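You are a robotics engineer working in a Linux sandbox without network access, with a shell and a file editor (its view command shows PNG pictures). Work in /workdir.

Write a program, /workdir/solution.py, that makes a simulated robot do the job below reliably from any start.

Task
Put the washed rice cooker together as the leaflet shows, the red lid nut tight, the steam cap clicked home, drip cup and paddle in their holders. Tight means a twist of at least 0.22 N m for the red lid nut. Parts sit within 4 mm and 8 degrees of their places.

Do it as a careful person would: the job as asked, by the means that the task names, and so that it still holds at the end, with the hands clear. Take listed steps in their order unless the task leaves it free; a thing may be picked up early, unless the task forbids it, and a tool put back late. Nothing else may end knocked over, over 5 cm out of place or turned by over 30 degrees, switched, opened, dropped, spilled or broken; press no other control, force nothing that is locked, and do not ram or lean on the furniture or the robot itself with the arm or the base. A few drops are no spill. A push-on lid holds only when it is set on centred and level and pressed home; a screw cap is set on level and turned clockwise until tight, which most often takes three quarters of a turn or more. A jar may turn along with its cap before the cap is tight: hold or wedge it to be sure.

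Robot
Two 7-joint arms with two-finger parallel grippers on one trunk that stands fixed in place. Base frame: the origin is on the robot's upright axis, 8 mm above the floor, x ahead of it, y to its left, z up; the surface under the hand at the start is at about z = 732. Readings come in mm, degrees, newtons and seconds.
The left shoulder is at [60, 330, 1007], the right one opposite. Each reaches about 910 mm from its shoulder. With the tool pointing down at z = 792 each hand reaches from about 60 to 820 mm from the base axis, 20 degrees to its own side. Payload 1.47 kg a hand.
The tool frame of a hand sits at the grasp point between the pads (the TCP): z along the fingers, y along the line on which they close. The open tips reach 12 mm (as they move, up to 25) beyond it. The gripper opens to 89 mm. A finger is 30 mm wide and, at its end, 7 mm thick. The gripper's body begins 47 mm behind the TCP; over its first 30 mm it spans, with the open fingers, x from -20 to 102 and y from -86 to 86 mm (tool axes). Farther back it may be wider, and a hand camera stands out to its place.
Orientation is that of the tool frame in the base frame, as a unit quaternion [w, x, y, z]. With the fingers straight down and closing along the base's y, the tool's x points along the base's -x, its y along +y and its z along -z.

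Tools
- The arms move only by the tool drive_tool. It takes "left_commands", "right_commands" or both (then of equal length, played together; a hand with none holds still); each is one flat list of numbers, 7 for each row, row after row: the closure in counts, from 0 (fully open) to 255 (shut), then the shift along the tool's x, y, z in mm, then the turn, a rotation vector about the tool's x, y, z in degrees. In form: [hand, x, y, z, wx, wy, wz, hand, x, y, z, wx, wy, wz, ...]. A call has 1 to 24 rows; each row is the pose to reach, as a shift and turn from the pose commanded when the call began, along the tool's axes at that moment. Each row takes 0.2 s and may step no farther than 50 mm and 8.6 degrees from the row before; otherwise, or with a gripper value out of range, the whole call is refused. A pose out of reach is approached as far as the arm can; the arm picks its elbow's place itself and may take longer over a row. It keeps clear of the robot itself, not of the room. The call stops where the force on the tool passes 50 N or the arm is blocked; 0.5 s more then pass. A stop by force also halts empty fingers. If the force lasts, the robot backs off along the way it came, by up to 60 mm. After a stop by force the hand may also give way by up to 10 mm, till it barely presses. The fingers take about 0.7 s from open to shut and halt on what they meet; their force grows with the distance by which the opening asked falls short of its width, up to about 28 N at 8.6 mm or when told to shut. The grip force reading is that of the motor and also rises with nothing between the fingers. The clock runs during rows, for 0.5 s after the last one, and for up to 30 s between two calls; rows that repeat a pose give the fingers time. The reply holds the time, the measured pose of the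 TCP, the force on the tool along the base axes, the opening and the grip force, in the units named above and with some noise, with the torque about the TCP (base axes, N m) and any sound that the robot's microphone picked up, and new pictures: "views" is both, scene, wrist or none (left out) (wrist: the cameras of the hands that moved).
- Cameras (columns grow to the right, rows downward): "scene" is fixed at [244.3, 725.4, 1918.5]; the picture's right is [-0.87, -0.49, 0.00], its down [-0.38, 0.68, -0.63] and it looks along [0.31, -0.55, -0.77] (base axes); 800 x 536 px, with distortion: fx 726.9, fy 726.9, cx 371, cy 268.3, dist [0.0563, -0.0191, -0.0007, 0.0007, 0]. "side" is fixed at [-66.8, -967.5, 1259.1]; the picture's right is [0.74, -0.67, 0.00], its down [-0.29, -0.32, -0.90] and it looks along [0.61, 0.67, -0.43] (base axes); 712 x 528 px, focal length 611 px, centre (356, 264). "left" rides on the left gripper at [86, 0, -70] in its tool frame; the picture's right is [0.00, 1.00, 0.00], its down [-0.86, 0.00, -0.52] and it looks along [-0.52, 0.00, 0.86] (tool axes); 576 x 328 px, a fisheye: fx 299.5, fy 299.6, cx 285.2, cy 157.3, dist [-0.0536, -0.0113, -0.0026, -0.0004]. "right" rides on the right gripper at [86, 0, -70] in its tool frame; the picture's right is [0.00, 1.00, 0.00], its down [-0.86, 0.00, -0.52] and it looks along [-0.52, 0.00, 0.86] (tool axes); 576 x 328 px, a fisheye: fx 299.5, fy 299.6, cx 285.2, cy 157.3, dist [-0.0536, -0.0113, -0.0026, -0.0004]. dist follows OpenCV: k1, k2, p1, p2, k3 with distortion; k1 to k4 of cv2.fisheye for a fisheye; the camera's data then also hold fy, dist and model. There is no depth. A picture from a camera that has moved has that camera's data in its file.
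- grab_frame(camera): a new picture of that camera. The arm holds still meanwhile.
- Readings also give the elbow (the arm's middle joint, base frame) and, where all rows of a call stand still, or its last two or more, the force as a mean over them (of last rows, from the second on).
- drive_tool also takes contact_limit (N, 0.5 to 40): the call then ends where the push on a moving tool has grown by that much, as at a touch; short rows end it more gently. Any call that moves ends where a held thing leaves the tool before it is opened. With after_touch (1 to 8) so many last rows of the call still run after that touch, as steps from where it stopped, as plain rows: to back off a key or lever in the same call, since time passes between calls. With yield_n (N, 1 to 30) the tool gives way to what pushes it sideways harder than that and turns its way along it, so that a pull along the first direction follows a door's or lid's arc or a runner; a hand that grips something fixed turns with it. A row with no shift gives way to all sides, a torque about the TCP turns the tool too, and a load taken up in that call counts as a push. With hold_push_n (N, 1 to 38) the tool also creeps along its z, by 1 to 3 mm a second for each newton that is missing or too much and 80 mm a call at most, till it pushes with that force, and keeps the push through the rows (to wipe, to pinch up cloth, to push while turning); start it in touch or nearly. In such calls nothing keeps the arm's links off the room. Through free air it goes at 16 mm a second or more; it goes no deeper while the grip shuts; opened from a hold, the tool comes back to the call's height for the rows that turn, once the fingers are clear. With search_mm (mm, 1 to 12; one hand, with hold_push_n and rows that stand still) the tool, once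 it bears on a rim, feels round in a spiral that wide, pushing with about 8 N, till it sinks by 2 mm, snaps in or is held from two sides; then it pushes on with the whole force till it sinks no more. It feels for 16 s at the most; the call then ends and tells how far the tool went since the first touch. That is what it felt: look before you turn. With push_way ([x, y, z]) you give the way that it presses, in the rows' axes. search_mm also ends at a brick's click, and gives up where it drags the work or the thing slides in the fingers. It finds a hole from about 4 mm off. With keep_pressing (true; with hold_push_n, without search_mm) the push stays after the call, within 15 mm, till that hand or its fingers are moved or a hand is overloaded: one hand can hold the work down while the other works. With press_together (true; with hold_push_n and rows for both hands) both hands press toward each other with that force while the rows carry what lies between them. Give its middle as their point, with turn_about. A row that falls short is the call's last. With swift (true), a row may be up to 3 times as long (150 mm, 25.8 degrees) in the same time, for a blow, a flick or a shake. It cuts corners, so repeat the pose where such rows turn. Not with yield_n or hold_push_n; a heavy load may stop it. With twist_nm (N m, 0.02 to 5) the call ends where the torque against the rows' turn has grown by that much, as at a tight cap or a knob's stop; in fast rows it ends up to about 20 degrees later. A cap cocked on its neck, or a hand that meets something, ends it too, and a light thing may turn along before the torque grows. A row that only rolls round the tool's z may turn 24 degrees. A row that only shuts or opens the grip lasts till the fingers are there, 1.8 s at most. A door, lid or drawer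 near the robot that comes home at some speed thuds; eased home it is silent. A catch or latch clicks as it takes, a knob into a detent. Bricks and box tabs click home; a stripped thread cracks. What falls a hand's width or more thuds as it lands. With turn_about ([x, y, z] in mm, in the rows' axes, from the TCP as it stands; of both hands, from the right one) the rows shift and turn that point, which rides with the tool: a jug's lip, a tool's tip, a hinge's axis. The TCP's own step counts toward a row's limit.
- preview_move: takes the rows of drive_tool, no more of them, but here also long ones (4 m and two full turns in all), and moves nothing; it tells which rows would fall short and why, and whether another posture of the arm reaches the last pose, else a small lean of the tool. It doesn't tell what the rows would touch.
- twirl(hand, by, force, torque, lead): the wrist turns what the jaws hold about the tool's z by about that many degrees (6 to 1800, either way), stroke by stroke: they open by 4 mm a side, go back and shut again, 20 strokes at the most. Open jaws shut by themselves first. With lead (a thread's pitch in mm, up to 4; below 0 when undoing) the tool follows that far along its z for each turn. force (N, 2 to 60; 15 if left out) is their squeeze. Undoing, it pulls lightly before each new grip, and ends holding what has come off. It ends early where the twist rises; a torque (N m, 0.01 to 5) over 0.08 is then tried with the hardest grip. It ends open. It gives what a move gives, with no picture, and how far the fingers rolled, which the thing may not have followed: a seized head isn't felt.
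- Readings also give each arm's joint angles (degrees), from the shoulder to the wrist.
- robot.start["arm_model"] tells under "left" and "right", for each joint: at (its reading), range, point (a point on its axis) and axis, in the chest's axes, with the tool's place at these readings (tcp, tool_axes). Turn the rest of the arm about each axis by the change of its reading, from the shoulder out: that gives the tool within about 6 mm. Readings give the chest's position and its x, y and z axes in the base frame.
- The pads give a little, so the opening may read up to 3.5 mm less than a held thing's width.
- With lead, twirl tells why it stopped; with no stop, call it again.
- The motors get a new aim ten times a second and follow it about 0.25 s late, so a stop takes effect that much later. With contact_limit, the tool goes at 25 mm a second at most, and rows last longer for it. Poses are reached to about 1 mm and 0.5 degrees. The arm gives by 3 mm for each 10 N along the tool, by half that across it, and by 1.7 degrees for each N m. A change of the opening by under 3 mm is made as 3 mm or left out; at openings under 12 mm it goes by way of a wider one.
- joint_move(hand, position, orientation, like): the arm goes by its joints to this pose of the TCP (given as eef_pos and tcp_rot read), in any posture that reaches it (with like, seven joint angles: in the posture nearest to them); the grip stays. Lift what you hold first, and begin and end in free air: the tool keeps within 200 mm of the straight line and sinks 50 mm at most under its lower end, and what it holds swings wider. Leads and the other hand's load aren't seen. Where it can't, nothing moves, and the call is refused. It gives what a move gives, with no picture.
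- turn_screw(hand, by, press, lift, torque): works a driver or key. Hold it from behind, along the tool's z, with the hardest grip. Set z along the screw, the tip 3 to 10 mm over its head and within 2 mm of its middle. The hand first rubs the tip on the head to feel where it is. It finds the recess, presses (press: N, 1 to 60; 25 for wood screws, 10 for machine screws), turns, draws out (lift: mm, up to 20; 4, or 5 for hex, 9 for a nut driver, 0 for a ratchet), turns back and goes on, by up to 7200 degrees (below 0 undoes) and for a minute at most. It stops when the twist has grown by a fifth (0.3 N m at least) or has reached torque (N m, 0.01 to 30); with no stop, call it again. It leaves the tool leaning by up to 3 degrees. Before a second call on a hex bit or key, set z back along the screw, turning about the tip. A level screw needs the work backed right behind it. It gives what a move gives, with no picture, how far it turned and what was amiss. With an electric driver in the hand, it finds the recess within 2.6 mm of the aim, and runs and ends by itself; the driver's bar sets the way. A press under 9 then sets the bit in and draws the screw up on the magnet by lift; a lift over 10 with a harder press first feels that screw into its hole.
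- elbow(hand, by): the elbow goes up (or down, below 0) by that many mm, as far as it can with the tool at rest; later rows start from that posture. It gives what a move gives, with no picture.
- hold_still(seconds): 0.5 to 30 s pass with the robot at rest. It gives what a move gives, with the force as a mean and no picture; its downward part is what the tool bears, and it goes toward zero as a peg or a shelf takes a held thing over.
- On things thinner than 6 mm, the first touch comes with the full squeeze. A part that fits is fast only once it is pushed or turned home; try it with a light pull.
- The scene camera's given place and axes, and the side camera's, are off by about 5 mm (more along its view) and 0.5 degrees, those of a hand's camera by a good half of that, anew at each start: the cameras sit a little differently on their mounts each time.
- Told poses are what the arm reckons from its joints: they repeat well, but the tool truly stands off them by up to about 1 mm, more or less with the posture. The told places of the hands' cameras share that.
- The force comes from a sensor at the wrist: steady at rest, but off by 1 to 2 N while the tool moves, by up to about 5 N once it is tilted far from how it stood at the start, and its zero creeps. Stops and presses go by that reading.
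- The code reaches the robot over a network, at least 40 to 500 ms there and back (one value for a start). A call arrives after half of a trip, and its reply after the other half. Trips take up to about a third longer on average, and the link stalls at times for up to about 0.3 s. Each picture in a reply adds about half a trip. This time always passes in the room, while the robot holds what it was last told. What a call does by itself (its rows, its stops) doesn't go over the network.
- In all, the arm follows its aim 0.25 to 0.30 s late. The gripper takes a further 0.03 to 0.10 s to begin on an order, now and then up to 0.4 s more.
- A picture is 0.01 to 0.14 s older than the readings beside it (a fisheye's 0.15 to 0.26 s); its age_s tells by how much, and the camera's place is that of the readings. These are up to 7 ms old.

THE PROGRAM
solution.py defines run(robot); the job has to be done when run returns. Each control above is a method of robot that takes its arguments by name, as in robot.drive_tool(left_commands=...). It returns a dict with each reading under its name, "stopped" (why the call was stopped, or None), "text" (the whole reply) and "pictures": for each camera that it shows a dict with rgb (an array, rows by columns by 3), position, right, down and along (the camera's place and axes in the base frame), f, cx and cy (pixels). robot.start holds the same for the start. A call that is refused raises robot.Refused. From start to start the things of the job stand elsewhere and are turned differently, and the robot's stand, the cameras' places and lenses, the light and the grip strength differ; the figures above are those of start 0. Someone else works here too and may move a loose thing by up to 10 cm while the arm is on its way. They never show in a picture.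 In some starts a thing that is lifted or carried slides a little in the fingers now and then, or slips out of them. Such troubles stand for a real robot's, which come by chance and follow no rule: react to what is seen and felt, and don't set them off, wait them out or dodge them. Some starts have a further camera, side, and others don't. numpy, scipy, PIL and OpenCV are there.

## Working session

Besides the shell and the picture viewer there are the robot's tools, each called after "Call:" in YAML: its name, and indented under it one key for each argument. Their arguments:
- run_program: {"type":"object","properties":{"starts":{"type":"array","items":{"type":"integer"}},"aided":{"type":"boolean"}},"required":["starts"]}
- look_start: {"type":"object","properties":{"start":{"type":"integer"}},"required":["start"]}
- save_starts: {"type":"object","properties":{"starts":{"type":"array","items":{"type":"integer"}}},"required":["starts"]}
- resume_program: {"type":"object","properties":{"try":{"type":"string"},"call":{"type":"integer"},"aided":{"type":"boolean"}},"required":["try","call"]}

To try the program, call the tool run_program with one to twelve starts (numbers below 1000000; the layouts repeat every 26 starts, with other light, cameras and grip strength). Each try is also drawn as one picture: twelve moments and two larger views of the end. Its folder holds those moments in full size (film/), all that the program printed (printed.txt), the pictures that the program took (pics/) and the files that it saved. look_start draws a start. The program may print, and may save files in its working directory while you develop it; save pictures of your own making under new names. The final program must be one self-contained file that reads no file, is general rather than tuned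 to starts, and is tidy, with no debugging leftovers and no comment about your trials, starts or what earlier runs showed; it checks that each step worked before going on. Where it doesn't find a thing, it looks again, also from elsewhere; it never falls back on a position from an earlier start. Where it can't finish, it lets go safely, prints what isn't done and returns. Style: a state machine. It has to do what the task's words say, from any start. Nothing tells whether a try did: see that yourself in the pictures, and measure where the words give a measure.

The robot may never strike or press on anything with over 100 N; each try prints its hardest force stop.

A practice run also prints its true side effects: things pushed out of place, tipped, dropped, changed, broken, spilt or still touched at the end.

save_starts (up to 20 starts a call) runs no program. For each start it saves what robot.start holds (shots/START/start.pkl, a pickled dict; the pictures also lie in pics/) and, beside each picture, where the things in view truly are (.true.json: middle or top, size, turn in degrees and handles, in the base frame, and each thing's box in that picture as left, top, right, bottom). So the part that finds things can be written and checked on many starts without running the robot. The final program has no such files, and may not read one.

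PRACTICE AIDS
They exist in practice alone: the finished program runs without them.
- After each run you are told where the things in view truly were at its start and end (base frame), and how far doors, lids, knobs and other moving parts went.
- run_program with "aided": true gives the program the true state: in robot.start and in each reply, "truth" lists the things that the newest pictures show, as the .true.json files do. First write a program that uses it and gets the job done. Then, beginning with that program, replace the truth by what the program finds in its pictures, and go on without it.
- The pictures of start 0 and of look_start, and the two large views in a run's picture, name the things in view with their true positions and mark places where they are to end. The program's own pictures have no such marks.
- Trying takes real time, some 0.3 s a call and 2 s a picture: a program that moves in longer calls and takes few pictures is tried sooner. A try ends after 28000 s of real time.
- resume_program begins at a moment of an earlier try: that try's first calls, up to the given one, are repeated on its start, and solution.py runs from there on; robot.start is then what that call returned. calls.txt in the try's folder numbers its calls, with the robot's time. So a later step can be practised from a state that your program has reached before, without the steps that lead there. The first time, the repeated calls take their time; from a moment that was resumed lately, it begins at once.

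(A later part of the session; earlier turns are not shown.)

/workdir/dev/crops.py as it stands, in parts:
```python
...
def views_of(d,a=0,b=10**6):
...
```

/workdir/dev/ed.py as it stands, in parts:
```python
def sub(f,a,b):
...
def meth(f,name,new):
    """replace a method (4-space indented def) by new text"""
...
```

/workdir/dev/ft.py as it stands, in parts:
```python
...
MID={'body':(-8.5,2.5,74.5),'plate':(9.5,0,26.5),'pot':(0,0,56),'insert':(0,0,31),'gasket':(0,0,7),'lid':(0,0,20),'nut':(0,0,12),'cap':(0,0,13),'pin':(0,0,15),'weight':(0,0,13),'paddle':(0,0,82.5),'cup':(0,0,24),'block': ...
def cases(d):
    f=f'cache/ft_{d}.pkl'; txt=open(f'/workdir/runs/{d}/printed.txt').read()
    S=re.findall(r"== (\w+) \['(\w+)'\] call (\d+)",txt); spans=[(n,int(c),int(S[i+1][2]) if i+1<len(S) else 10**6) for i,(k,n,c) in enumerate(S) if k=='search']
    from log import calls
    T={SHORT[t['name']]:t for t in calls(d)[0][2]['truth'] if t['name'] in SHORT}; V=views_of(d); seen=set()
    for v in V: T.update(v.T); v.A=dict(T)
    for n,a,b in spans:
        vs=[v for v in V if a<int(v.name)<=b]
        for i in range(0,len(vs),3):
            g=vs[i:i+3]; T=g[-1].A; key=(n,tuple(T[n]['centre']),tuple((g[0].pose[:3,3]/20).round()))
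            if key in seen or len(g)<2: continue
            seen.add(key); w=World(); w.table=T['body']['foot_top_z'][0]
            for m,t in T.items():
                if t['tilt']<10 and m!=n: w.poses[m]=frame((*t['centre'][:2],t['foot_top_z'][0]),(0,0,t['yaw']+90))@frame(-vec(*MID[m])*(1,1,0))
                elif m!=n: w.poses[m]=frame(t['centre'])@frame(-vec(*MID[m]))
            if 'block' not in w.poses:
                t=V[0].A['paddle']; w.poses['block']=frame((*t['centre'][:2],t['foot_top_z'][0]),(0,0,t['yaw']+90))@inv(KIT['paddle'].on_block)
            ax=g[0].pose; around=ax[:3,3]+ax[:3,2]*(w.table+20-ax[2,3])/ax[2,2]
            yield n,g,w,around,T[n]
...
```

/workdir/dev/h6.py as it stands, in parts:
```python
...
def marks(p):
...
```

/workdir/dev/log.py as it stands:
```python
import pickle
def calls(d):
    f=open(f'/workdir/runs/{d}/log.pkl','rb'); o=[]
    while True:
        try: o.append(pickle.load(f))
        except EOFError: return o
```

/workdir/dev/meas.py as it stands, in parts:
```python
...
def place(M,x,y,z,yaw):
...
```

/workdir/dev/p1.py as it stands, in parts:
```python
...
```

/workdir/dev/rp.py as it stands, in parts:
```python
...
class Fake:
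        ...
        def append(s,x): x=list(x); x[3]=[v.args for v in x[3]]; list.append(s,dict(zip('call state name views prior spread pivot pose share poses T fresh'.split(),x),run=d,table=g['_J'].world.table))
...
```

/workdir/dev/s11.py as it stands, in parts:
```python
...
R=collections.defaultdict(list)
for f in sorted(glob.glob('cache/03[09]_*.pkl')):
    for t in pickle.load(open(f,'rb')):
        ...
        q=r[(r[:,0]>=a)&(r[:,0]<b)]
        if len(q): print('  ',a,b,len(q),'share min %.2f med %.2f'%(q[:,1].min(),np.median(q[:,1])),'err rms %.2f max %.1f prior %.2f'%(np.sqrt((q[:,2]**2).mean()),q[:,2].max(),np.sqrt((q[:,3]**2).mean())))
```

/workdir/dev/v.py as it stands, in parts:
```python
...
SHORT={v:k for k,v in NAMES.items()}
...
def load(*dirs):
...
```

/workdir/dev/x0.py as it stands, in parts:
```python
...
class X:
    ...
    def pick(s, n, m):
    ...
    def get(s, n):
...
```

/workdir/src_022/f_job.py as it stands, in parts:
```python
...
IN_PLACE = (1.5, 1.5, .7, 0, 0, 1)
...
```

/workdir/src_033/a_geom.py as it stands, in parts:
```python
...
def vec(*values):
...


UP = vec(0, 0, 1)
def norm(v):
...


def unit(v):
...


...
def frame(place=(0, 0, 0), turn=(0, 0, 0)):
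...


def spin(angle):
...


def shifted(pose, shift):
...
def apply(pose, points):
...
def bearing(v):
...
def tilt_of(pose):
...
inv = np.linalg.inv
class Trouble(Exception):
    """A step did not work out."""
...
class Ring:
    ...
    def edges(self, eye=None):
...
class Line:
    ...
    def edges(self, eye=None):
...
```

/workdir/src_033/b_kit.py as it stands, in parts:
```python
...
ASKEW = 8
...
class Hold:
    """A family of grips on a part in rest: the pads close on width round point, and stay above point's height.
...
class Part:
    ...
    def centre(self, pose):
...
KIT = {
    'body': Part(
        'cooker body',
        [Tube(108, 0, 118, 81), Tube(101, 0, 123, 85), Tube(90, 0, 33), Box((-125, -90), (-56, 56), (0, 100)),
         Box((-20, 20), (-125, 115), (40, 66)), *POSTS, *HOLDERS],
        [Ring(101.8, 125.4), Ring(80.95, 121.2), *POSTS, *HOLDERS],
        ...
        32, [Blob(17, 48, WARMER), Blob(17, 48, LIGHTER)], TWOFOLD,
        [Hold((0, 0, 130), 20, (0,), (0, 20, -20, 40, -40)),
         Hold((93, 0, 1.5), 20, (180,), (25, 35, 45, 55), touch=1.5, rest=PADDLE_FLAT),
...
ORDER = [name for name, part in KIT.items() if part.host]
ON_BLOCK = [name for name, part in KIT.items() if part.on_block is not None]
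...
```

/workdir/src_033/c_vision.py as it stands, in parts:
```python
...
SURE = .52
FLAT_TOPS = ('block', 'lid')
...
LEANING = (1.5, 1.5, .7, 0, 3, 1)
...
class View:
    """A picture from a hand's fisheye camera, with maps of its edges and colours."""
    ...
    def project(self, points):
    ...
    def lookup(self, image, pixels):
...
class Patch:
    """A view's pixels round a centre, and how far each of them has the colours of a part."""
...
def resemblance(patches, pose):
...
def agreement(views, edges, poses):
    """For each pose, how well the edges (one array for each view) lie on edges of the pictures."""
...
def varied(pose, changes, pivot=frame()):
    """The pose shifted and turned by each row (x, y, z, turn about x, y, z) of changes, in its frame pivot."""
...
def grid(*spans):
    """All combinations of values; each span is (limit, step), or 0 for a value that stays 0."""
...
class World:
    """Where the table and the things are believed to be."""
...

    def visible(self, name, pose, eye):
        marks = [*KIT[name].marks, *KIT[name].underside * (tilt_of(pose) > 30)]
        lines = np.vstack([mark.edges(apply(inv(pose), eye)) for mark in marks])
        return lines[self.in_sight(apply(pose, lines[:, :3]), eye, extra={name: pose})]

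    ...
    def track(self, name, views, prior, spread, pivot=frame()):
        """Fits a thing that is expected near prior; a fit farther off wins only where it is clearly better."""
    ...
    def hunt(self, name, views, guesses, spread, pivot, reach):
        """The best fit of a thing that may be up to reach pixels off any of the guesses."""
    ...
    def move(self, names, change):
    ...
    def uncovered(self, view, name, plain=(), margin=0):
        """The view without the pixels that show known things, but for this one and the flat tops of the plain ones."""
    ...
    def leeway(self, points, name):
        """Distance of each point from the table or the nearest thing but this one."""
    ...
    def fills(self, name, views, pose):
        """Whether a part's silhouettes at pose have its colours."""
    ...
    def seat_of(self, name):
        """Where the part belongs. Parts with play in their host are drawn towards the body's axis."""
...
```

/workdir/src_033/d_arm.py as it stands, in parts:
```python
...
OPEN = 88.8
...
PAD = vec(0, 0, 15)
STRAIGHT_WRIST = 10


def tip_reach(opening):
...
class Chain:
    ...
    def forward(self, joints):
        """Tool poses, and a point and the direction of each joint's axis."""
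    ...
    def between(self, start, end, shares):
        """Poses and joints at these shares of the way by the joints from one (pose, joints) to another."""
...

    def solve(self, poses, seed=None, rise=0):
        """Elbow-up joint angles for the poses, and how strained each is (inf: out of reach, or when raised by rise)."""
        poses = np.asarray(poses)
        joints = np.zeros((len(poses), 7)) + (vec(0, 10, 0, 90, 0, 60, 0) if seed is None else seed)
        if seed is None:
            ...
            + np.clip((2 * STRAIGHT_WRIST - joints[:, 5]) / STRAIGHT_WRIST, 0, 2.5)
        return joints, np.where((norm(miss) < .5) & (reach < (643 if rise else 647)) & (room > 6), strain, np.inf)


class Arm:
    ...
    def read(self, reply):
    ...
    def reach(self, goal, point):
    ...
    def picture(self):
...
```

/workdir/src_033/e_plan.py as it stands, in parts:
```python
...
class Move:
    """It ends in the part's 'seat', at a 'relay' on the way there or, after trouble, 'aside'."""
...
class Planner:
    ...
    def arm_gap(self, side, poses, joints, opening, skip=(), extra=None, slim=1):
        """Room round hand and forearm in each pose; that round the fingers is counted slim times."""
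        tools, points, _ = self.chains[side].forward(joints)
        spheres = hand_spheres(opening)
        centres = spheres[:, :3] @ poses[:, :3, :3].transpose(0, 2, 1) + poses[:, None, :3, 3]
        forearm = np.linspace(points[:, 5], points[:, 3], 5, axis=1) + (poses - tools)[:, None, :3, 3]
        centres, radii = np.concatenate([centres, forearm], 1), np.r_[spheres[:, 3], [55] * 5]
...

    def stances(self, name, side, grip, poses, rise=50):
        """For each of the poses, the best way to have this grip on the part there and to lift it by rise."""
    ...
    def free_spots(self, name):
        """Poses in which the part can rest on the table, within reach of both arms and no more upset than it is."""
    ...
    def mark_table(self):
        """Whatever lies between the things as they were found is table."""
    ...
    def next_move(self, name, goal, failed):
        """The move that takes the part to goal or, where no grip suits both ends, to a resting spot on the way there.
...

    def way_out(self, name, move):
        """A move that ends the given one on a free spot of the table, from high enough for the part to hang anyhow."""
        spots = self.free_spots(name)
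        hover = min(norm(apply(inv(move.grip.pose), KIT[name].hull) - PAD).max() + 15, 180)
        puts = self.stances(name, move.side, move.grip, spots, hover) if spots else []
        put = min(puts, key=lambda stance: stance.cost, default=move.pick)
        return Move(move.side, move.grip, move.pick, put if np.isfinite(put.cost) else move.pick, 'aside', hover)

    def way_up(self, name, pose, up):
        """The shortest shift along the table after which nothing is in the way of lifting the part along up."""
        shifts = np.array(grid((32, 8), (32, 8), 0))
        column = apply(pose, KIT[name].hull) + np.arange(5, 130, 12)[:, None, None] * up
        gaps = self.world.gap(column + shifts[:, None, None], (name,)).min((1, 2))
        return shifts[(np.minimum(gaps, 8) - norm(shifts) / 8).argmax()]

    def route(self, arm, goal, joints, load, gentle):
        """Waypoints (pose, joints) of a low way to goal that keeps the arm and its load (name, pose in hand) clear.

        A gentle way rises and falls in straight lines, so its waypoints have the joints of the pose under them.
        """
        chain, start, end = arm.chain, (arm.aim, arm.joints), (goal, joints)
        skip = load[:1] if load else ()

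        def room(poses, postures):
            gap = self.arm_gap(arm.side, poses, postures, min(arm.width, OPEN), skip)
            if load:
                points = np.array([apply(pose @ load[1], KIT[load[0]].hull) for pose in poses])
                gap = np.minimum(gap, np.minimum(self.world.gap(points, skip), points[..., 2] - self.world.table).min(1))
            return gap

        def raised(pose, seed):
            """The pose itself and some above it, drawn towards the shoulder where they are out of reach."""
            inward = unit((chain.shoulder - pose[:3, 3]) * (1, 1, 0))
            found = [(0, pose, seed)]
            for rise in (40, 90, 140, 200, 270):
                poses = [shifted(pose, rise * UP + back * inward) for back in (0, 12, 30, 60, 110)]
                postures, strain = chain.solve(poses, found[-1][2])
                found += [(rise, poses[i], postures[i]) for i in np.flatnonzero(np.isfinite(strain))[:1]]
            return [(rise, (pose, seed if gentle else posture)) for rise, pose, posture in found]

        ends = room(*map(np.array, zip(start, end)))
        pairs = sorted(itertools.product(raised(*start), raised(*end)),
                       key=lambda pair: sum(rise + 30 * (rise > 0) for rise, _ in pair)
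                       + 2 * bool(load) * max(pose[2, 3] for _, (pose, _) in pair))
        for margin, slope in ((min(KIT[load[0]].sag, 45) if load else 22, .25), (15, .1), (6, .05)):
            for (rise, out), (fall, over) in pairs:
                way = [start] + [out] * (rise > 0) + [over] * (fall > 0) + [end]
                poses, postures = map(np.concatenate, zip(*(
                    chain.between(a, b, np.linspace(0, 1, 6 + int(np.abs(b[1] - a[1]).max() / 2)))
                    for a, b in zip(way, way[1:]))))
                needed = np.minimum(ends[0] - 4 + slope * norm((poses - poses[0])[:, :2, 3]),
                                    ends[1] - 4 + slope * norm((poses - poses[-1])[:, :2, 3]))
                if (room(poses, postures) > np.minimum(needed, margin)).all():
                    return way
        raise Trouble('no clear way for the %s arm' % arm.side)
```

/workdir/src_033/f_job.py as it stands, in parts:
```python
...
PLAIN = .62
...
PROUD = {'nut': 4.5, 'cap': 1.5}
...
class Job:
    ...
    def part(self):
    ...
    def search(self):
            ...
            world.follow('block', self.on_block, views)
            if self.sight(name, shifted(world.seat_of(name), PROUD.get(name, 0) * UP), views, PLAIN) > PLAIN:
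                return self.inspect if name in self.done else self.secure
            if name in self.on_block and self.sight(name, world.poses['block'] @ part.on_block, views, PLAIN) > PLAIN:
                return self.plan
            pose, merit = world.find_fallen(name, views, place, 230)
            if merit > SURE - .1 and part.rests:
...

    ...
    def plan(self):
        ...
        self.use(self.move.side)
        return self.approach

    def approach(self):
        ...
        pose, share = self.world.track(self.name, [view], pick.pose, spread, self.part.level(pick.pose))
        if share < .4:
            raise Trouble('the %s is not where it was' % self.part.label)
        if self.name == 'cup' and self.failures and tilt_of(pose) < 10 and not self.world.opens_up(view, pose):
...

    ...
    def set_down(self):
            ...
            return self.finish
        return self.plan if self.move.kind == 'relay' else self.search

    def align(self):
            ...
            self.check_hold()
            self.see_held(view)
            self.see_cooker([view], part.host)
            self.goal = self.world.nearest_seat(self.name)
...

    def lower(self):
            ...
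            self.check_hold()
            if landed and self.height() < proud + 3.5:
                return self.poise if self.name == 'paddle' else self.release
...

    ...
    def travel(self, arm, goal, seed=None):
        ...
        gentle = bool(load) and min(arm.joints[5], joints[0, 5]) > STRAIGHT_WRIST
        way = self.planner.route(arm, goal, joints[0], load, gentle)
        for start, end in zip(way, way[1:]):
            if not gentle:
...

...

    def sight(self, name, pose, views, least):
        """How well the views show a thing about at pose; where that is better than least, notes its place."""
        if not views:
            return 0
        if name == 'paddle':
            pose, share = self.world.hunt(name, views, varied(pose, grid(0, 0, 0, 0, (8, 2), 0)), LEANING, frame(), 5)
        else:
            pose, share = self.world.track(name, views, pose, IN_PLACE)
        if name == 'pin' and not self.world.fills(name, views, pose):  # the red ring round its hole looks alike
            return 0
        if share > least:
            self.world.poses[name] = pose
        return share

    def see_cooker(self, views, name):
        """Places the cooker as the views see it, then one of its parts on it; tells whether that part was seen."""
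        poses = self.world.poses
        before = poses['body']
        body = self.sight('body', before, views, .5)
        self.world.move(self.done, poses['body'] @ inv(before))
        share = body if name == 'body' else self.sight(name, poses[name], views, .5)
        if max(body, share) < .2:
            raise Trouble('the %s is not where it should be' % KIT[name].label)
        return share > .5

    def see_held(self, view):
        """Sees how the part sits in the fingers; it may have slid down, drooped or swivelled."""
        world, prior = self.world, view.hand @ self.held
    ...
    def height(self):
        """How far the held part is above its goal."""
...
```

```bash
cd /workdir/dev; pkill -f rp.tracks; sleep 1; pkill -f rp.tracks; sleep 1; pkill -f rp.tracks; sleep 1; pkill -f rp.tracks; cat > s12.py <<'E'
from v import *
from crops import views_of
from log import calls
from ft import MID
import re
for d in sys.argv[1:]:
    d=d.replace('_','_start'); txt=open(f'/workdir/runs/{d}/printed.txt').read()
    S=re.findall(r"== (\w+) \['(\w+)'\] call (\d+)",txt); spans=[(k,int(c),int(S[i+1][2]) if i+1<len(S) else 10**6) for i,(k,n,c) in enumerate(S) if k in('search','check','inspect') and n=='paddle']
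    if not spans: continue
    T={SHORT[t['name']]:t for t in calls(d)[0][2]['truth'] if t['name'] in SHORT}; V=views_of(d,spans[0][1]-80,spans[-1][2]); o=[]
    for v in V: T.update(v.T); v.A=dict(T)
    for k,a,b in spans:
        vs=[v for v in V if a<int(v.name)<=b]
        for i in range(0,len(vs),3):
            g=vs[i:i+3]; T=g[-1].A; w=World(); w.table=T['body']['foot_top_z'][0]
            for m,t in T.items():
                if m!='paddle': w.poses[m]=frame((*t['centre'][:2],t['foot_top_z'][0]),(0,0,t['yaw']+90))@frame(-vec(*MID[m])*(1,1,0))
            ax=g[0].pose; around=ax[:3,3]+ax[:3,2]*(w.table+20-ax[2,3])/ax[2,2]
            for tag,seat in [('S',w.seat_of('paddle'))]+([('B',w.poses['block']@KIT['paddle'].on_block),('B',w.poses['block']@spin(180)@KIT['paddle'].on_block)] if 'block' in w.poses else []):
                if norm((seat[:3,3]-around)[:2])>220 and (k=='search' or tag=='B'): continue
                p,sh=w.hunt('paddle',g,varied(seat,grid(0,0,0,0,(8,2),0)),LEANING,frame(),5); part=KIT['paddle']
                r=resemblance([Patch(w.uncovered(v,'paddle',FLAT_TOPS,3),part,part.centre(p)) for v in g],p)
                ag=agreement(g,w.edges('paddle',p,g),p[None])[0]
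                o.append('%s%s%s %.2f/%.2f/%.2f'%('+' if norm(apply(p,MID['paddle'])-T['paddle']['centre'])<12 else '---',k[0],tag,sh,r,ag))
    print(d,*o,flush=True)
E
python s12.py 039_61 039_63 039_66 039_68 > /tmp/a.txt & python s12.py 039_62 039_64 039_67 039_69 039_70; wait; cat /tmp/a.txt
```

```text
039_start62 +cS 0.88/0.00/0.77 +iS 0.83/0.06/0.76 +iS 0.93/0.05/0.79
039_start64 ---sB 0.41/0.03/0.25 ---sB 0.35/0.01/0.29 ---sB 0.37/0.04/0.20 ---sB 0.26/0.01/0.24 +cS 0.85/0.00/0.68 +iS 0.85/0.06/0.72 +sS 0.93/0.04/0.88 +iS 0.86/0.05/0.75 +iS 0.93/0.04/0.77
039_start67 ---sB 0.29/0.07/0.12 ---sB 0.25/0.16/0.03 ---sB 0.45/0.01/0.23 ---sB 0.19/0.20/0.03 +cS 0.69/0.00/0.76 +iS 0.90/0.03/0.76 +iS 0.93/0.03/0.77 +iS 0.93/0.03/0.76
039_start69 +cS 0.81/0.00/0.75 +iS 0.85/0.05/0.70 +iS 0.84/0.05/0.71
039_start70 +cS 1.00/0.00/0.58 +iS 0.87/0.06/0.76 +iS 0.93/0.05/0.78
039_start61 +sB 0.66/0.15/0.55 ---sB 0.17/0.08/0.06 +sB 0.70/0.21/0.60 ---sB 0.15/0.09/-0.03 +sB 0.89/0.09/0.50 ---sB 0.13/0.04/-0.07 ---sS 0.53/0.00/0.16 ---sS 0.56/0.01/0.18 ---iS 0.50/0.01/0.10 ---sS 0.47/0.01/0.06 ---sS 0.43/0.01/0.12 ---sS 0.53/0.00/0.16 ---iS 0.61/0.00/0.09 ---sS 0.61/0.03/-0.04 ---sS 0.46/0.01/0.13 ---sS 0.56/0.00/0.13 ---iS 0.51/0.00/0.14
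039_start63
039_start66 +cS 0.82/0.00/0.71 +iS 0.81/0.06/0.73 +iS 0.86/0.06/0.75
039_start68 +cS 0.75/0.00/0.73 +iS 0.92/0.05/0.76
```

```bash
cd /workdir/dev; cat > s13.py <<'E'
from v import *
from ft import MID
import collections
R=collections.defaultdict(list)
for f in sorted(glob.glob('cache/03[09]_*.pkl')):
    for t in pickle.load(open(f,'rb')):
        if t['state'] not in('sight','approach','see_held') or t['name'] not in t['T'] or t['share']<.38: continue
        w=World(); w.poses=t['poses']; n=t['name']; V=[View(*a) for a in t['views']]; E=w.edges(n,t['pose'],V)
        E=[l[v.lookup(v.clear,v.project(apply(t['pose'],l[:,:3])))>0] for v,l in zip(V,E)]; c=sum(map(len,E))
        if n=='body' and c<23: continue
        e=norm(apply(t['pose'],MID[n])-t['T'][n]['centre']); per=360/len(KIT[n].turns); y=abs((bearing(t['pose'][:3,0])-t['T'][n]['yaw']-90+per/2)%per-per/2)*(per>20)*(t['T'][n]['tilt']<20)
        R[t['state'],n,e<7 and y<8].append((round(agreement(V,E,t['pose'][None])[0],2),round(t['share'],2),f[7:9]+'_'+f[15:17],t['call']))
for k in sorted(R):
    r=sorted(R[k]); print(*k,len(r),*['%.2f/%.2f(%s:%d)'%x for x in (r[:4] if k[2] else r[::-1][:4])],'med %.2f'%r[len(r)//2][0])
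E
python s13.py
```

```text
approach cap True 15 0.86/1.00(30_39:264) 0.87/0.98(39_68:254) 0.87/0.99(30_44:257) 0.88/0.99(30_40:331) med 0.89
approach cup True 34 0.32/0.57(30_39:879) 0.34/0.49(30_39:842) 0.40/0.70(30_39:826) 0.46/0.52(30_39:897) med 0.58
approach gasket True 15 0.85/0.92(39_61:242) 0.87/0.94(30_46:92) 0.90/0.89(30_39:87) 0.91/0.93(39_68:92) med 0.93
approach insert True 16 0.77/0.90(39_64:136) 0.77/0.96(39_66:257) 0.78/0.97(30_39:62) 0.79/0.97(30_41:68) med 0.84
approach lid True 19 0.78/0.76(30_46:447) 0.78/0.90(30_43:613) 0.80/0.89(39_62:361) 0.84/0.82(30_39:614) med 0.89
approach nut True 20 0.59/0.69(30_45:229) 0.64/0.84(30_45:254) 0.64/0.90(30_41:268) 0.69/0.90(30_40:232) med 0.77
approach paddle False 2 0.23/0.52(39_64:687) 0.00/0.50(39_61:774) med 0.23
approach paddle True 50 0.46/0.83(30_41:562) 0.53/0.80(30_40:630) 0.54/0.72(39_68:394) 0.55/0.75(30_44:354) med 0.75
approach pin False 2 0.27/0.53(30_41:420) 0.25/0.41(30_41:446) med 0.27
approach pin True 19 0.61/0.78(30_41:476) 0.71/0.67(30_41:506) 0.72/0.91(39_64:485) 0.78/0.91(39_61:492) med 0.91
approach plate True 15 0.65/0.96(30_39:118) 0.74/0.93(30_41:125) 0.76/0.94(30_48:119) 0.77/0.95(39_61:270) med 0.78
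approach pot True 18 0.76/0.88(30_48:28) 0.76/0.94(30_42:28) 0.77/0.88(30_40:57) 0.78/0.89(39_64:28) med 0.81
approach weight True 23 0.57/0.69(30_40:463) 0.62/0.84(30_40:397) 0.66/0.82(30_46:384) 0.68/0.81(39_68:321) med 0.76
see_held cap True 17 0.86/0.93(39_62:269) 0.87/0.92(39_64:418) 0.87/0.93(30_43:293) 0.87/0.96(30_39:282) med 0.88
see_held cup True 16 0.47/0.75(39_68:496) 0.50/0.66(30_42:474) 0.58/0.84(39_62:528) 0.59/0.70(30_40:703) med 0.63
see_held gasket True 17 0.59/0.45(30_40:153) 0.62/0.81(30_39:97) 0.65/0.84(39_70:115) 0.67/0.80(30_48:103) med 0.75
see_held insert True 15 0.63/0.81(39_68:72) 0.64/0.83(30_40:127) 0.67/0.82(39_66:268) 0.67/0.93(30_46:77) med 0.69
see_held lid True 16 0.74/0.90(30_39:155) 0.75/0.91(30_40:219) 0.76/0.91(30_43:170) 0.77/0.88(39_61:311) med 0.79
see_held nut True 16 0.67/0.83(39_64:301) 0.67/0.88(39_61:336) 0.68/0.83(30_45:264) 0.71/0.82(30_43:199) med 0.78
see_held paddle True 33 0.18/0.58(39_61:570) 0.25/0.81(39_61:581) 0.26/0.92(39_61:567) 0.55/0.84(39_68:430) med 0.63
see_held pin True 15 0.37/0.88(30_42:321) 0.39/0.85(39_70:356) 0.40/0.90(39_68:306) 0.44/0.63(30_46:311) med 0.47
see_held plate False 1 0.35/0.49(30_39:129) med 0.35
see_held plate True 17 0.38/0.64(30_41:143) 0.40/0.59(30_41:135) 0.61/0.91(30_46:128) 0.62/0.87(39_66:323) med 0.65
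see_held pot True 32 0.75/0.91(30_44:43) 0.76/0.87(30_45:46) 0.77/0.86(30_44:46) 0.77/0.88(30_42:41) med 0.82
see_held weight True 26 0.19/0.77(30_43:455) 0.22/0.70(30_43:379) 0.35/0.95(30_43:371) 0.36/0.95(30_43:368) med 0.59
sight body False 1 0.22/0.39(39_66:231) med 0.22
sight body True 446 0.04/0.52(39_66:42) 0.38/0.74(39_70:43) 0.40/0.45(39_64:42) 0.41/0.54(39_64:58) med 0.72
sight cap True 15 0.83/0.99(30_39:305) 0.85/1.00(30_48:293) 0.87/0.98(39_64:432) 0.87/1.00(30_42:288) med 0.89
sight cup False 10 0.24/0.50(30_41:795) 0.15/0.54(30_39:813) 0.14/0.49(30_40:682) 0.10/0.52(39_66:743) med 0.06
sight cup True 15 0.62/0.96(39_68:506) 0.64/1.00(30_42:488) 0.67/1.00(39_62:540) 0.72/0.96(30_48:476) med 0.74
sight gasket True 15 0.71/0.70(39_64:129) 0.72/0.83(39_61:263) 0.74/0.90(30_45:125) 0.76/0.87(30_41:115) med 0.78
sight insert True 31 0.80/0.90(30_46:86) 0.81/0.87(30_40:137) 0.81/0.91(39_68:86) 0.81/0.92(39_61:236) med 0.92
sight lid True 137 0.57/0.88(30_39:572) 0.58/0.89(30_39:524) 0.61/0.84(30_39:513) 0.62/0.79(30_39:417) med 0.83
sight nut False 1 0.18/0.38(30_45:215) med 0.18
sight nut True 30 0.57/0.76(30_48:196) 0.62/0.81(30_46:192) 0.63/0.81(30_40:256) 0.66/0.76(30_45:278) med 0.84
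sight pin False 4 0.63/0.84(39_61:480) 0.62/0.62(30_41:408) 0.44/0.67(39_64:470) 0.35/0.43(39_64:470) med 0.62
sight pin True 15 0.51/0.80(30_48:331) 0.62/0.73(39_62:329) 0.64/0.73(30_41:527) 0.64/0.93(30_44:322) med 0.74
sight plate True 27 0.31/0.40(39_68:158) 0.39/0.49(39_64:171) 0.48/0.72(39_61:293) 0.49/0.75(39_64:175) med 0.60
sight pot False 9 0.85/0.92(30_40:156) 0.63/0.74(30_40:153) 0.59/0.76(30_40:112) 0.34/0.54(30_40:127) med 0.32
sight pot True 43 0.58/0.87(39_61:253) 0.62/0.80(39_70:123) 0.62/0.87(30_43:106) 0.66/0.88(39_70:115) med 0.76
sight weight False 1 0.31/0.56(30_40:423) med 0.31
sight weight True 15 0.66/0.70(30_40:483) 0.70/0.89(39_64:535) 0.71/0.86(39_68:386) 0.75/0.77(30_43:604) med 0.78
```

```bash
cd /workdir/dev; cat > e_.py <<'E'
from ed import *
sub('c','''    def visible(self, name, pose, eye):''','''    def shown(self, name, pose, views):
        """For each view, those of the thing's marks that are in its picture."""
        return [lines[view.lookup(view.clear, view.project(apply(pose, lines[:, :3]))) > 0]
                for view, lines in zip(views, self.edges(name, pose, views))]

    def certainty(self, name, views, pose, share):
        """How sure a fit is: its hits count as far as the pictures' edges also run the way of the marks."""
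        return math.sqrt(1.2 * share * max(agreement(views, self.shown(name, pose, views), pose[None])[0], 0))

    def visible(self, name, pose, eye):''')
meth('f','sight','''
    def sight(self, name, pose, views, least):
        """How surely the views show a thing about at pose; where that is more than least, notes its place."""
        world = self.world
        if not views:
            return 0
        if name == 'paddle':
            pose, share = world.hunt(name, views, varied(pose, grid(0, 0, 0, 0, (8, 2), 0)), LEANING, frame(), 5)
        else:
            pose, share = world.track(name, views, pose, IN_PLACE)
        if name == 'pin' and not world.fills(name, views, pose):  # the red ring round its hole looks alike
            return 0
        certainty = world.certainty(name, views, pose, share)
        if certainty > least:
            world.poses[name] = pose
        return certainty

    def stands_at(self, pose, place, views):
        """Whether the views of a place plainly show the part at a pose near it."""
        return norm((pose[:3, 3] - place)[:2]) < 200 and self.sight(self.name, pose, views, PLAIN) > PLAIN
''')
meth('f','see_cooker','''
    def see_cooker(self, views, name):
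        """Places the cooker as the views see it, then one of its parts on it; tells whether that part was seen."""
        poses = self.world.poses
        before = poses['body']
        hidden = sum(map(len, self.world.shown('body', before, views))) < 23
        body = 0 if hidden else self.sight('body', before, views, SURE)
        self.world.move(self.done, poses['body'] @ inv(before))
        part = body if name == 'body' else self.sight(name, poses[name], views, SURE)
        if not hidden and max(body, part) < .15:
            raise Trouble('the %s is not where it should be' % KIT[name].label)
        return part > SURE
''')
sub('f','''            if self.sight(name, shifted(world.seat_of(name), PROUD.get(name, 0) * UP), views, PLAIN) > PLAIN:
                return self.inspect if name in self.done else self.secure
            if name in self.on_block and self.sight(name, world.poses['block'] @ part.on_block, views, PLAIN) > PLAIN:
                return self.plan
''','''            if self.stands_at(shifted(world.seat_of(name), PROUD.get(name, 0) * UP), place, views):
                return self.inspect if name in self.done else self.secure
            if name in ON_BLOCK and self.stands_at(world.poses['block'] @ part.on_block, place, views):
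                self.on_block.add(name)
                return self.plan
''')
sub('f','''        if share < .4:
            raise Trouble('the %s is not where it was' ''','''        if self.world.certainty(self.name, [view], pose, share) < .42:
            raise Trouble('the %s is not where it was' ''')
sub('f','''            if landed and self.height() < proud + 3.5:''','''            if landed and self.height() < proud + 3.5 + tilt_of(slant) / 2:''')
sub('f','''        return self.plan if self.move.kind == 'relay' else self.search''','''        return self.plan if self.move.kind == 'relay' and self.move.grip.hold.cost < ASKEW else self.search''')
sub('b','''        [Hold((0, 0, 130), 20, (0,), (0, 20, -20, 40, -40)),''','''        [Hold((0, 0, 130), 20, (0,), (0, -20, -40)), Hold((0, 0, 130), 20, (0,), (20, 40), seats=False),''')
sub('d','''    def solve(self, poses''','''    def forearm(self, poses, joints):
        """Where wrist and elbow are, with the tool at poses and the joints about as given."""
        tools, points, _ = self.forward(joints)
        return (points[:, [5, 3]] + (poses - tools)[:, None, :3, 3]).transpose(1, 0, 2)

    def solve(self, poses''')
sub('d','(reach < (643 if rise else 647))','(reach < STRETCHED - 4 * (rise > 0))')
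sub('d','STRAIGHT_WRIST = 10\n','STRAIGHT_WRIST = 10\nSTRETCHED = 647\n')
sub('e','''        tools, points, _ = self.chains[side].forward(joints)
        spheres''','''        spheres''')
sub('e','''np.linspace(points[:, 5], points[:, 3], 5, axis=1) + (poses - tools)[:, None, :3, 3]''','''np.linspace(*self.chains[side].forearm(poses, joints), 5, axis=1)''')
sub('e','''                if (room(poses, postures) > np.minimum(needed, margin)).all():''','''                reach = norm(chain.forearm(poses, postures)[0] - chain.shoulder)
                if reach.max() < max(STRETCHED, reach[0] + 1) \\
                        and (room(poses, postures) > np.minimum(needed, margin)).all():''')
meth('e','way_out','''
    def way_out(self, name, move):
        """A move that ends the given one on a free spot of the table or, failing that, where it began.

        It comes down from high enough for the part to hang anyhow, where the arm reaches that high.
        """
        high = min(norm(apply(inv(move.grip.pose), KIT[name].hull) - PAD).max() + 15, 180)
        for spots, hover in itertools.product((self.free_spots(name), [move.pick.pose]), (high, min(high, 90))):
            put = min(self.stances(name, move.side, move.grip, spots, hover) if spots else [],
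                      key=lambda stance: stance.cost, default=None)
            if put and np.isfinite(put.cost):
                return Move(move.side, move.grip, move.pick, put, 'aside', hover)
        return Move(move.side, move.grip, move.pick, move.pick, 'aside', 50)
''')
E
python e_.py; grep -n "done" ../src/f_job.py; python p1.py 0 13 paddle > /tmp/a.txt & python p1.py 13 26 paddle; wait; cat /tmp/a.txt; cat p3.py
```

```text
31:        self.todo, self.done, self.on_block = list(ORDER), [], set(ON_BLOCK)
45:            print('Not done:', ', '.join(KIT[name].label for name in self.todo))
91:            world.follow('body', self.done, views)
94:                return self.inspect if name in self.done else self.secure
124:        spread = IN_PLACE if self.name in (*self.on_block, *self.done) else ON_TABLE
161:        if self.name in self.done:
250:        if self.name in self.done:
263:        return self.inspect if self.name in self.done else self.check
277:        self.done.append(self.todo.pop(0))
279:        if self.done[-1] in RECENTRE:
280:            self.todo.insert(0, RECENTRE[self.done[-1]])
467:        self.world.move(self.done, poses['body'] @ inv(before))
13 paddle:l-63/4>r-63/3 1.6
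14 paddle:l-63/4>r-63/3 2.0
15 paddle:l-63/4>r-63/3 2.2
16 paddle:l-63/5>r-63/3 1.8
17 paddle:l-63/4>r-63/2 2.2
18 paddle:l-63/4>r-63/2 1.8
19 paddle:l-63/5>r-63/2 1.6
20 paddle:l-63/4>r-63/2 1.9
21 paddle:l-63/6>r-63/2 1.8
22 paddle:l-63/4>r-63/2 1.8
23 paddle:l-63/5>r-63/2 2.0
24 paddle:l-63/5>r-63/3 1.4
25 paddle:l-63/4>r-63/2 1.9
0 paddle:r-63/4 0.4
1 paddle:l-63/4>r-63/3 1.7
2 paddle:l-63/5>r-63/2 2.1
3 paddle:l88/7!>r-63/2 2.0
4 paddle:l-63/5>r-63/2 1.8
5 paddle:l-63/5>r-63/2 2.0
6 paddle:l-63/5>r-63/2 1.9
7 paddle:l-63/5>r-63/2 2.0
8 paddle:l-63/5>r-63/2 2.0
9 paddle:l-63/5>r-63/2 2.1
10 paddle:l-53/7!>r-63/2 2.0
11 paddle:r-63/3 0.3
12 paddle:r-63/3 0.3
from p1 import *
rng=np.random.default_rng(int(sys.argv[1]))
for n in sys.argv[3:]:
  for ri,rest in enumerate(KIT[n].rests):
    if tilt_of(rest)<1: continue
    o=[]; t=time.time()
    for k in range(int(sys.argv[2])):
        s=rng.integers(26); w,p=world(s); a=w.poses[n][:3,3].copy()
        for m in ORDER[:ORDER.index(n)]: w.poses[m]=w.seat_of(m)
        goal=w.seat_of(n)
        while True:
            q=a+(goal[:3,3]-a)*rng.random()+rng.normal(0,50,3); q[2]=w.table
            w.poses[n]=frame(q,(0,0,rng.uniform(0,360)))@rest
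            if w.gap(apply(w.poses[n],KIT[n].hull),(n,)).min()>3: break
        o.append('[%d g%.0f]'%(s,w.gap(apply(w.poses[n],KIT[n].hull),(n,)).min()))
        for k in range(5):
            try: m=p.next_move(n,goal,[])
            except Trouble: o[-1]+='--'; break
            o[-1]+=f'{m.side[0]}{(180-tilt_of(m.grip.pose))*np.sign(m.grip.pose[2,0]+1e-6):.0f}/{m.cost:.0f}'+'!'*int(min(m.pick.joints[5],m.put.joints[5])<10); w.poses[n]=m.put.pose
            if m.kind=='seat': break
            o[-1]+='>(%.0f)'%tilt_of(m.put.pose)
    print(n,ri,'%.0f'%tilt_of(rest),*o,'%.0fs'%(time.time()-t),flush=True)
```

```bash
cd /workdir/dev; cat > e_.py <<'E'
from ed import *
sub('e','''                reach = norm(chain.forearm(poses, postures)[0] - chain.shoulder)
                if reach.max() < max(STRETCHED, reach[0] + 1) \\''','''                reach = gentle * norm(chain.forearm(poses, postures)[0] - chain.shoulder)
                if reach.max() < max(STRETCHED, reach[0]) + .5 \\''')
E
python e_.py; cat p5.py; head -c 900 p4.py
```

```text
from p1 import *
for s in map(int,sys.argv[1:]):
    w,p=world(s); P=KIT['pot']; print('start',s)
    for side in ('left','right'):
      c=p.chains[side]
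      for g in grips_of(P):
        row=[]
        for pose,rise in((w.poses['pot'],50),(w.seat_of('pot'),127)):
          for turn in (0,180):
            h=pose@spin(turn)@g.pose; j,st=c.solve([h])
            if np.isfinite(st[0]):
                j1,s1=c.solve([h],rise=rise); j2,s2=c.solve([pose@spin(turn)@P.slant@g.pose],j,rise)
                row.append('%s%d %.1f %.1f %.1f gap %.1f near %.0f'%('pick' if rise==50 else 'put',turn,st[0],s1[0],s2[0],p.arm_gap(side,h[None],j,g.opening,extra={'pot':pose},slim=3)[0],norm(h[:3,3]-247*h[:3,2]-c.shoulder)))
        if row and row[0][1]=='i': print(side[0],'%3.0f'%((180-tilt_of(g.pose))*np.sign(g.pose[2,0]+1e-6)),' | '.join(row))
from p1 import *
for s in map(int,sys.argv[1:]):
    w,p=world(s); P=KIT['pot']; print('start',s,w.poses['pot'][:2,3].round(),round(bearing(w.poses['pot'][:3,0])),w.poses['body'][:2,3].round())
    for side in ('left','right'):
      c=p.chains[side]
      for g in grips_of(P):
        row=[]
        for pose,rise in((w.poses['pot'],50),(w.seat_of('pot'),127)):
          for turn in (0,180):
            o=[]
            for sl in (0,12,22):
                h=shifted(pose@spin(turn)@frame((0,-79+sl/4,0),(sl,0,0))@frame((0,79,0))@g.pose,rise*UP*(sl>0)); j,st=c.solve([h]); r=norm(c.forward(j)[1][0,5]-c.shoulder)
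                o.append('%3.0f/%3.0f'%(r,j[0,5]) if np.isfinite(st[0]) else '  -    ')
            if any(x.strip()!='-' for x in o): row.append(('pick ' if rise==50 else 'put ')+' '.join(o))
        if row and row[0][1]=='i': print(side[0],'%3.0f'%((180-tilt_of(g.pose))*np.sign(g.
```

```bash
cd /workdir/dev; cat > p6.py <<'E'
from p1 import *
from types import SimpleNamespace as NS
rng=np.random.default_rng(int(sys.argv[1]))
for s in range(int(sys.argv[1]),int(sys.argv[2])):
    w,p=world(s%26); o=[]; t=time.time()
    if s>=26:
        d=frame((*rng.uniform(-15,15,2),rng.uniform(-8,8))); w.poses={k:d@v for k,v in w.poses.items()}; w.table+=d[2,3]; p.mark_table()
    for n in ORDER:
        goal=w.seat_of(n); P=KIT[n]
        if n in sys.argv[3:] or len(sys.argv)==3:
          o.append(n+':')
          for k in range(3):
            try: m=p.next_move(n,goal,[])
            except Trouble: o[-1]+='--'; break
            o[-1]+=f'{m.side[0]}{(180-tilt_of(m.grip.pose))*np.sign(m.grip.pose[2,0]+1e-6):.0f}'
            c=p.chains[m.side]; a=shifted(m.pick.pose@P.slant@m.grip.pose,50*UP); ja=c.solve([a],m.pick.joints)[0][0]
            b=shifted(m.put.pose@P.slant@m.grip.pose,m.hover*UP); jb,st=c.solve([b],m.put.joints)
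            try:
                assert np.isfinite(st[0]); g=min(ja[5],jb[0,5])>10
                way=p.route(NS(chain=c,aim=a,joints=ja,side=m.side,width=m.grip.hold.width),b,jb[0],(n,inv(m.grip.pose)),g)
                o[-1]+='%s^%.0f'%('' if g else '!',max(x[0][2,3] for x in way)-w.table)
            except Trouble as e: o[-1]+=' NOWAY'
            w.poses[n]=m.put.pose
            if m.kind=='seat': break
            o[-1]+='>'
        w.poses[n]=goal
    print(s,*o)
E
python p6.py 0 13 > /tmp/a.txt & python p6.py 13 26; wait; cat /tmp/a.txt
```

```text
13 pot:l40^359 insert:r8^265 gasket:r0^232 plate:r30^232 lid:r-15^308 nut:r0^276 cap:r30^277 pin:l30^305 weight:r30^289 paddle:l-63^200>r-63^530 cup:r30^309>r0^164
14 pot:l50^358 insert:l15^267 gasket:r0^232 plate:r30^232 lid:r-15^308 nut:r12^279 cap:l30^277 pin:l15^283 weight:l30^289 paddle:l-63^223>r-63^530 cup:r45^286>l0^164
15 pot:l50^358 insert:l8^265 gasket:r0^232 plate:r30^256 lid:r-15^308 nut:l12^279 cap:l15^276 pin:l15^244 weight:l15^287 paddle:l-63^274>r-63^260 cup:r45^306>l0^164
16 pot:l30^409 insert:r8^265 gasket:r0^232 plate:r30^232 lid:r-15^308 nut:r12^279 cap:l45^326 pin:l30^305 weight:r30^289 paddle:l-63^184>r-63^530 cup:r35^249>l15^167
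17 pot:l50^358 insert:l15^267 gasket:r0^232 plate:r30^256 lid:r-15^308 nut:r25^280 cap:l30^277 pin:l15^244 weight:r15^287 paddle:l-63^224>r-63^460 cup:r30^289>l0^164
18 pot:l40^359 insert:r8^265 gasket:r0^232 plate:r15^231 lid:r-15^308 nut:l40^280 cap:r30^277 pin:l30^305 weight:r15^247 paddle:l-63^184>r-63^460 cup:r30^289>r10^166
19 pot:l60^356 insert:r15^267 gasket:r0^232 plate:r30^256 lid:r-15^308 nut:r12^279 cap:r45^326 pin:l45^304 weight:r45^288 paddle:l-63^224>r-63^400 cup:r45^378>r20^168
20 pot:l40^409 insert:r15^267 gasket:r0^232 plate:r30^256 lid:r-15^308 nut:r12^279 cap:l45^276 pin:l30^305 weight:l45^288 paddle:l-63^224>r-63^400 cup:r20^383
21 pot:l40^409 insert:r15^267 gasket:r0^232 plate:r30^256 lid:r-15^308 nut:r25^280 cap:l45^326 pin:l30^284 weight:l45^288 paddle:l-63^184>r-63^400 cup:r20^438
22 pot:l40^359 insert:r15^267 gasket:r0^232 plate:r30^256 lid:r-15^308 nut:r12^279 cap:l45^276 pin:l30^284 weight:r30^289 paddle:l-63^200>r-63^460 cup:r30^309>r15^167
23 pot:l50^408 insert:r15^267 gasket:r0^232 plate:r30^256 lid:r-15^308 nut:l25^280 cap:l30^277 pin:l15^283 weight:l30^289 paddle:l-63^224>r-63^530 cup:r30^309>l0^164
24 pot:l40^359 insert:r15^267 gasket:r0^232 plate:r30^256 lid:r-15^308 nut:r12^279 cap:r30^277 pin:l30^305 weight:l45^288 paddle:l-63^184>r-63^460 cup:r35^289>l15^167
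25 pot:l40^359 insert:r15^267 gasket:r0^232 plate:r30^232 lid:r0^304 nut:r25^280 cap:l45^276 pin:l30^305 weight:r30^289 paddle:l-63^224>r-63^400 cup:r35^249>l15^167
0 pot:l50^358 insert:r15^267 gasket:r0^232 plate:r15^231 lid:r-15^308 nut:l40^280 cap:r30^277 pin:r30^245 weight:r15^287 paddle:r-63^454 cup:r15^307
1 pot:l40^359 insert:r22^267 gasket:r0^232 plate:r30^256 lid:r-15^308 nut:r12^279 cap:l45^302 pin:l30^305 weight:r30^289 paddle:l-63^224>r-63^530 cup:r30^309>l30^169
2 pot:l50^408 insert:r22^267 gasket:r0^232 plate:r15^255 lid:r-15^308 nut:r12^279 cap:l45^326 pin:l30^284 weight:l45^288 paddle:l-63^224>r-63^460 cup:r30^309>r15^167
3 pot:r40^319 insert:r8^265 gasket:r0^232 plate:r15^231 lid:r-15^308 nut:r12^279 cap:r30^277 pin:r30^245 weight:r30^289 paddle:l88!^278>r-63^400 cup:r15^307
4 pot:l50^358 insert:r8^265 gasket:r0^232 plate:r15^255 lid:r-15^308 nut:r12^279 cap:r30^277 pin:r30^245 weight:r15^287 paddle:l-63^224>r-63^460 cup:r15^307
5 pot:l40^359 insert:r8^265 gasket:r0^232 plate:r15^231 lid:r-15^308 nut:r12^279 cap:r30^277 pin:l30^305 weight:r30^289 paddle:l-63^184>r-63^530 cup:r30^379>r15^167
6 pot:l50^408 insert:r8^265 gasket:r0^232 plate:r30^232 lid:r-15^308 nut:r12^279 cap:l30^277 pin:l15^244 weight:l30^289 paddle:l-63^224>r-63^460 cup:r30^289>l0^164
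7 pot:l40^359 insert:r15^267 gasket:r0^232 plate:r15^231 lid:r-15^308 nut:r0^276 cap:r30^277 pin:l30^284 weight:r30^249 paddle:l-63^224>r-63^400 cup:r10^306
8 pot:l40^359 insert:r8^265 gasket:r0^232 plate:r15^255 lid:r-15^308 nut:r25^280 cap:r30^277 pin:l30^305 weight:l45^288 paddle:l-63^184>r-63^460 cup:r30^379>r15^167
9 pot:l30^359 insert:l15^267 gasket:r0^232 plate:r30^256 lid:r-15^308 nut:r25^280 cap:l15^276 pin:l15^244 weight:r30^289 paddle:l-63^223>r-63^530 cup:r30^289>l0^164
10 pot:l40^359 insert:r8^265 gasket:r0^232 plate:r30^256 lid:r0^304 nut:r25^280 cap:r30^277 pin:l30^284 weight:r30^289 paddle:l-53!^186>r-63^400 cup:r35^249>l15^167
11 pot:l50^358 insert:r8^265 gasket:r0^232 plate:r15^231 lid:r-15^308 nut:r0^276 cap:r30^277 pin:r30^244 weight:r30^289 paddle:r-63^400 cup:r30^379>r10^166
12 pot:l40^359 insert:r8^265 gasket:r0^232 plate:r15^231 lid:r-15^308 nut:r25^240 cap:r30^277 pin:r30^245 weight:r15^287 paddle:r-63 NOWAY cup:r30^309>r10^166
```

```bash
cd /workdir/dev; cat > e_.py <<'E'
from ed import *
meth('e','route','''
    def route(self, arm, goal, joints, load, gentle):
        """Legs from one (pose, joints) to the next of a low way to goal that keeps the arm and its load clear.

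        A load is (name, pose in hand). A gentle way rises and falls in straight lines.
        """
        chain, start, end = arm.chain, (arm.aim, arm.joints), (goal, joints)
        skip = load[:1] if load else ()

        def room(poses, postures):
            gap = self.arm_gap(arm.side, poses, postures, min(arm.width, OPEN), skip)
            if load:
                points = np.array([apply(pose @ load[1], KIT[load[0]].hull) for pose in poses])
                gap = np.minimum(gap, self.world.leeway(points, load[0]).min(1))
            return gap

        def raised(pose, seed):
            """The pose itself and some above it, drawn towards the shoulder where they are out of reach."""
            inward = unit((chain.shoulder - pose[:3, 3]) * (1, 1, 0))
            found = [(0, (pose, seed))]
            for rise in (40, 90, 140, 200, 270, 340):
                poses = [shifted(pose, rise * UP + back * inward) for back in (0, 12, 30, 60, 110)]
                postures, strain = chain.solve(poses, found[-1][1][1], rise=1)
                found += [(rise, (poses[i], postures[i])) for i in np.flatnonzero(np.isfinite(strain))[:1]]
            return found

        ends = room(*map(np.array, zip(start, end)))
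        pairs = sorted(itertools.product(raised(*start), raised(*end)),
                       key=lambda pair: sum(rise + 30 * (rise > 0) for rise, _ in pair)
                       + 2 * bool(load) * max(pose[2, 3] for _, (pose, _) in pair))
        for margin, slope in ((min(KIT[load[0]].sag, 45) if load else 22, .25), (15, .1), (6, .05)):
            for (rise, out), (fall, over) in pairs:
                up, down = ((out[0], arm.joints), (over[0], joints)) if gentle else (out, over)
                legs = [(start, up)] * (rise > 0) + [(out, over)] + [(down, end)] * (fall > 0)
                poses, postures = map(np.concatenate, zip(*(
                    chain.between(a, b, np.linspace(0, 1, 6 + int(np.abs(b[1] - a[1]).max() / 2))) for a, b in legs)))
                needed = np.minimum(ends[0] - 4 + slope * norm((poses - poses[0])[:, :2, 3]),
                                    ends[1] - 4 + slope * norm((poses - poses[-1])[:, :2, 3]))
                if (room(poses, postures) > np.minimum(needed, margin)).all():
                    return legs
        raise Trouble('no clear way for the %s arm' % arm.side)
''')
meth('d','forearm','')
sub('d','(reach < STRETCHED - 4 * (rise > 0))','(reach < (643 if rise else 647))')
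sub('d','STRETCHED = 647\n','')
sub('e','''        spheres = hand_spheres''','''        tools, points, _ = self.chains[side].forward(joints)
        spheres = hand_spheres''')
sub('e','''np.linspace(*self.chains[side].forearm(poses, joints), 5, axis=1)''','''np.linspace(points[:, 5], points[:, 3], 5, axis=1) + (poses - tools)[:, None, :3, 3]''')
sub('f','''        way = self.planner.route(arm, goal, joints[0], load, gentle)
        for start, end in zip(way, way[1:]):''','''        for start, end in self.planner.route(arm, goal, joints[0], load, gentle):''')
E
python e_.py; sed -i "s/o\[-1\]+='%s^%.0f'%('' if g else '!',max(x\[0\]\[2,3\] for x in way)-w.table)/o[-1]+='%s^%.0f'%('!' if not g else 'J6' if min(y[1][5] for x in way for y in x)<10 else '',max(x[1][0][2,3] for x in way)-w.table)/" p6.py
python p6.py 0 13 > /tmp/a.txt & python p6.py 13 26 > /tmp/b.txt; wait; cat /tmp/a.txt /tmp/b.txt | grep -c . ; cat /tmp/a.txt /tmp/b.txt | grep -E 'NOWAY|J6|--';  cat /tmp/a.txt /tmp/b.txt | awk '{print $1,$2,$11,$12}' | column -c 200
```

```text
26bash: column: command not found
```

```bash
cd /workdir/dev; cat /tmp/a.txt /tmp/b.txt | awk '{printf "%s %s %s | ", $1,substr($2,5),substr($11,8)}'; python p6.py 26 65 > /tmp/a.txt & python p6.py 65 104 > /tmp/b.txt; wait; echo; cat /tmp/a.txt /tmp/b.txt | grep -c . ; cat /tmp/a.txt /tmp/b.txt | grep -E 'NOWAY|J6|--'
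```

```text
0 l50^358 r-63^460 | 1 l40^359 l-63^224>r-63^420 | 2 l50^358 l-63^200>r-63^420 | 3 r40^359 l88!^278>r-63^460 | 4 l50^358 l-63^200>r-63^460 | 5 l40^359 l-63^200>r-63^460 | 6 l50^358 l-63^224>r-63^420 | 7 l40^359 l-63^224>r-63^420 | 8 l40^359 l-63^200>r-63^460 | 9 l30^359 l-63^200>r-63^420 | 10 l40^359 l-53!^60>r-63^420 | 11 l50^358 r-63^460 | 12 l40^359 r-63^460 | 13 l40^359 l-63^200>r-63^420 | 14 l50^358 l-63^223>r-63^420 | 15 l50^358 l-63^260>r-63^260 | 16 l30^359 l-63^200>r-63^420 | 17 l50^358 l-63^224>r-63^420 | 18 l40^359 l-63^200>r-63^460 | 19 l60^356 l-63^200>r-63^420 | 20 l40^359 l-63^200>r-63^420 | 21 l40^359 l-63^200>r-63^420 | 22 l40^359 l-63^200>r-63^460 | 23 l50^358 l-63^150>r-63^420 | 24 l40^359 l-63^150>r-63^420 | 25 l40^359 l-63^224>r-63^420 | 
78
71 pot:l60^356 insert:r15^267 gasket:r0^232 plate:r30^256 lid:r-15^308 nut:r12^279 cap:r45^326 pin:l45^304 weight:r45^288 paddle:l-63^150>r-63^420 cup:--
97 pot:l60^356 insert:r15^267 gasket:r0^232 plate:r30^256 lid:r-15^308 nut:r12^279 cap:r45^326 pin:l0^165>r30^284 weight:r45^288 paddle:l-63^200>r-63^460 cup:--
```

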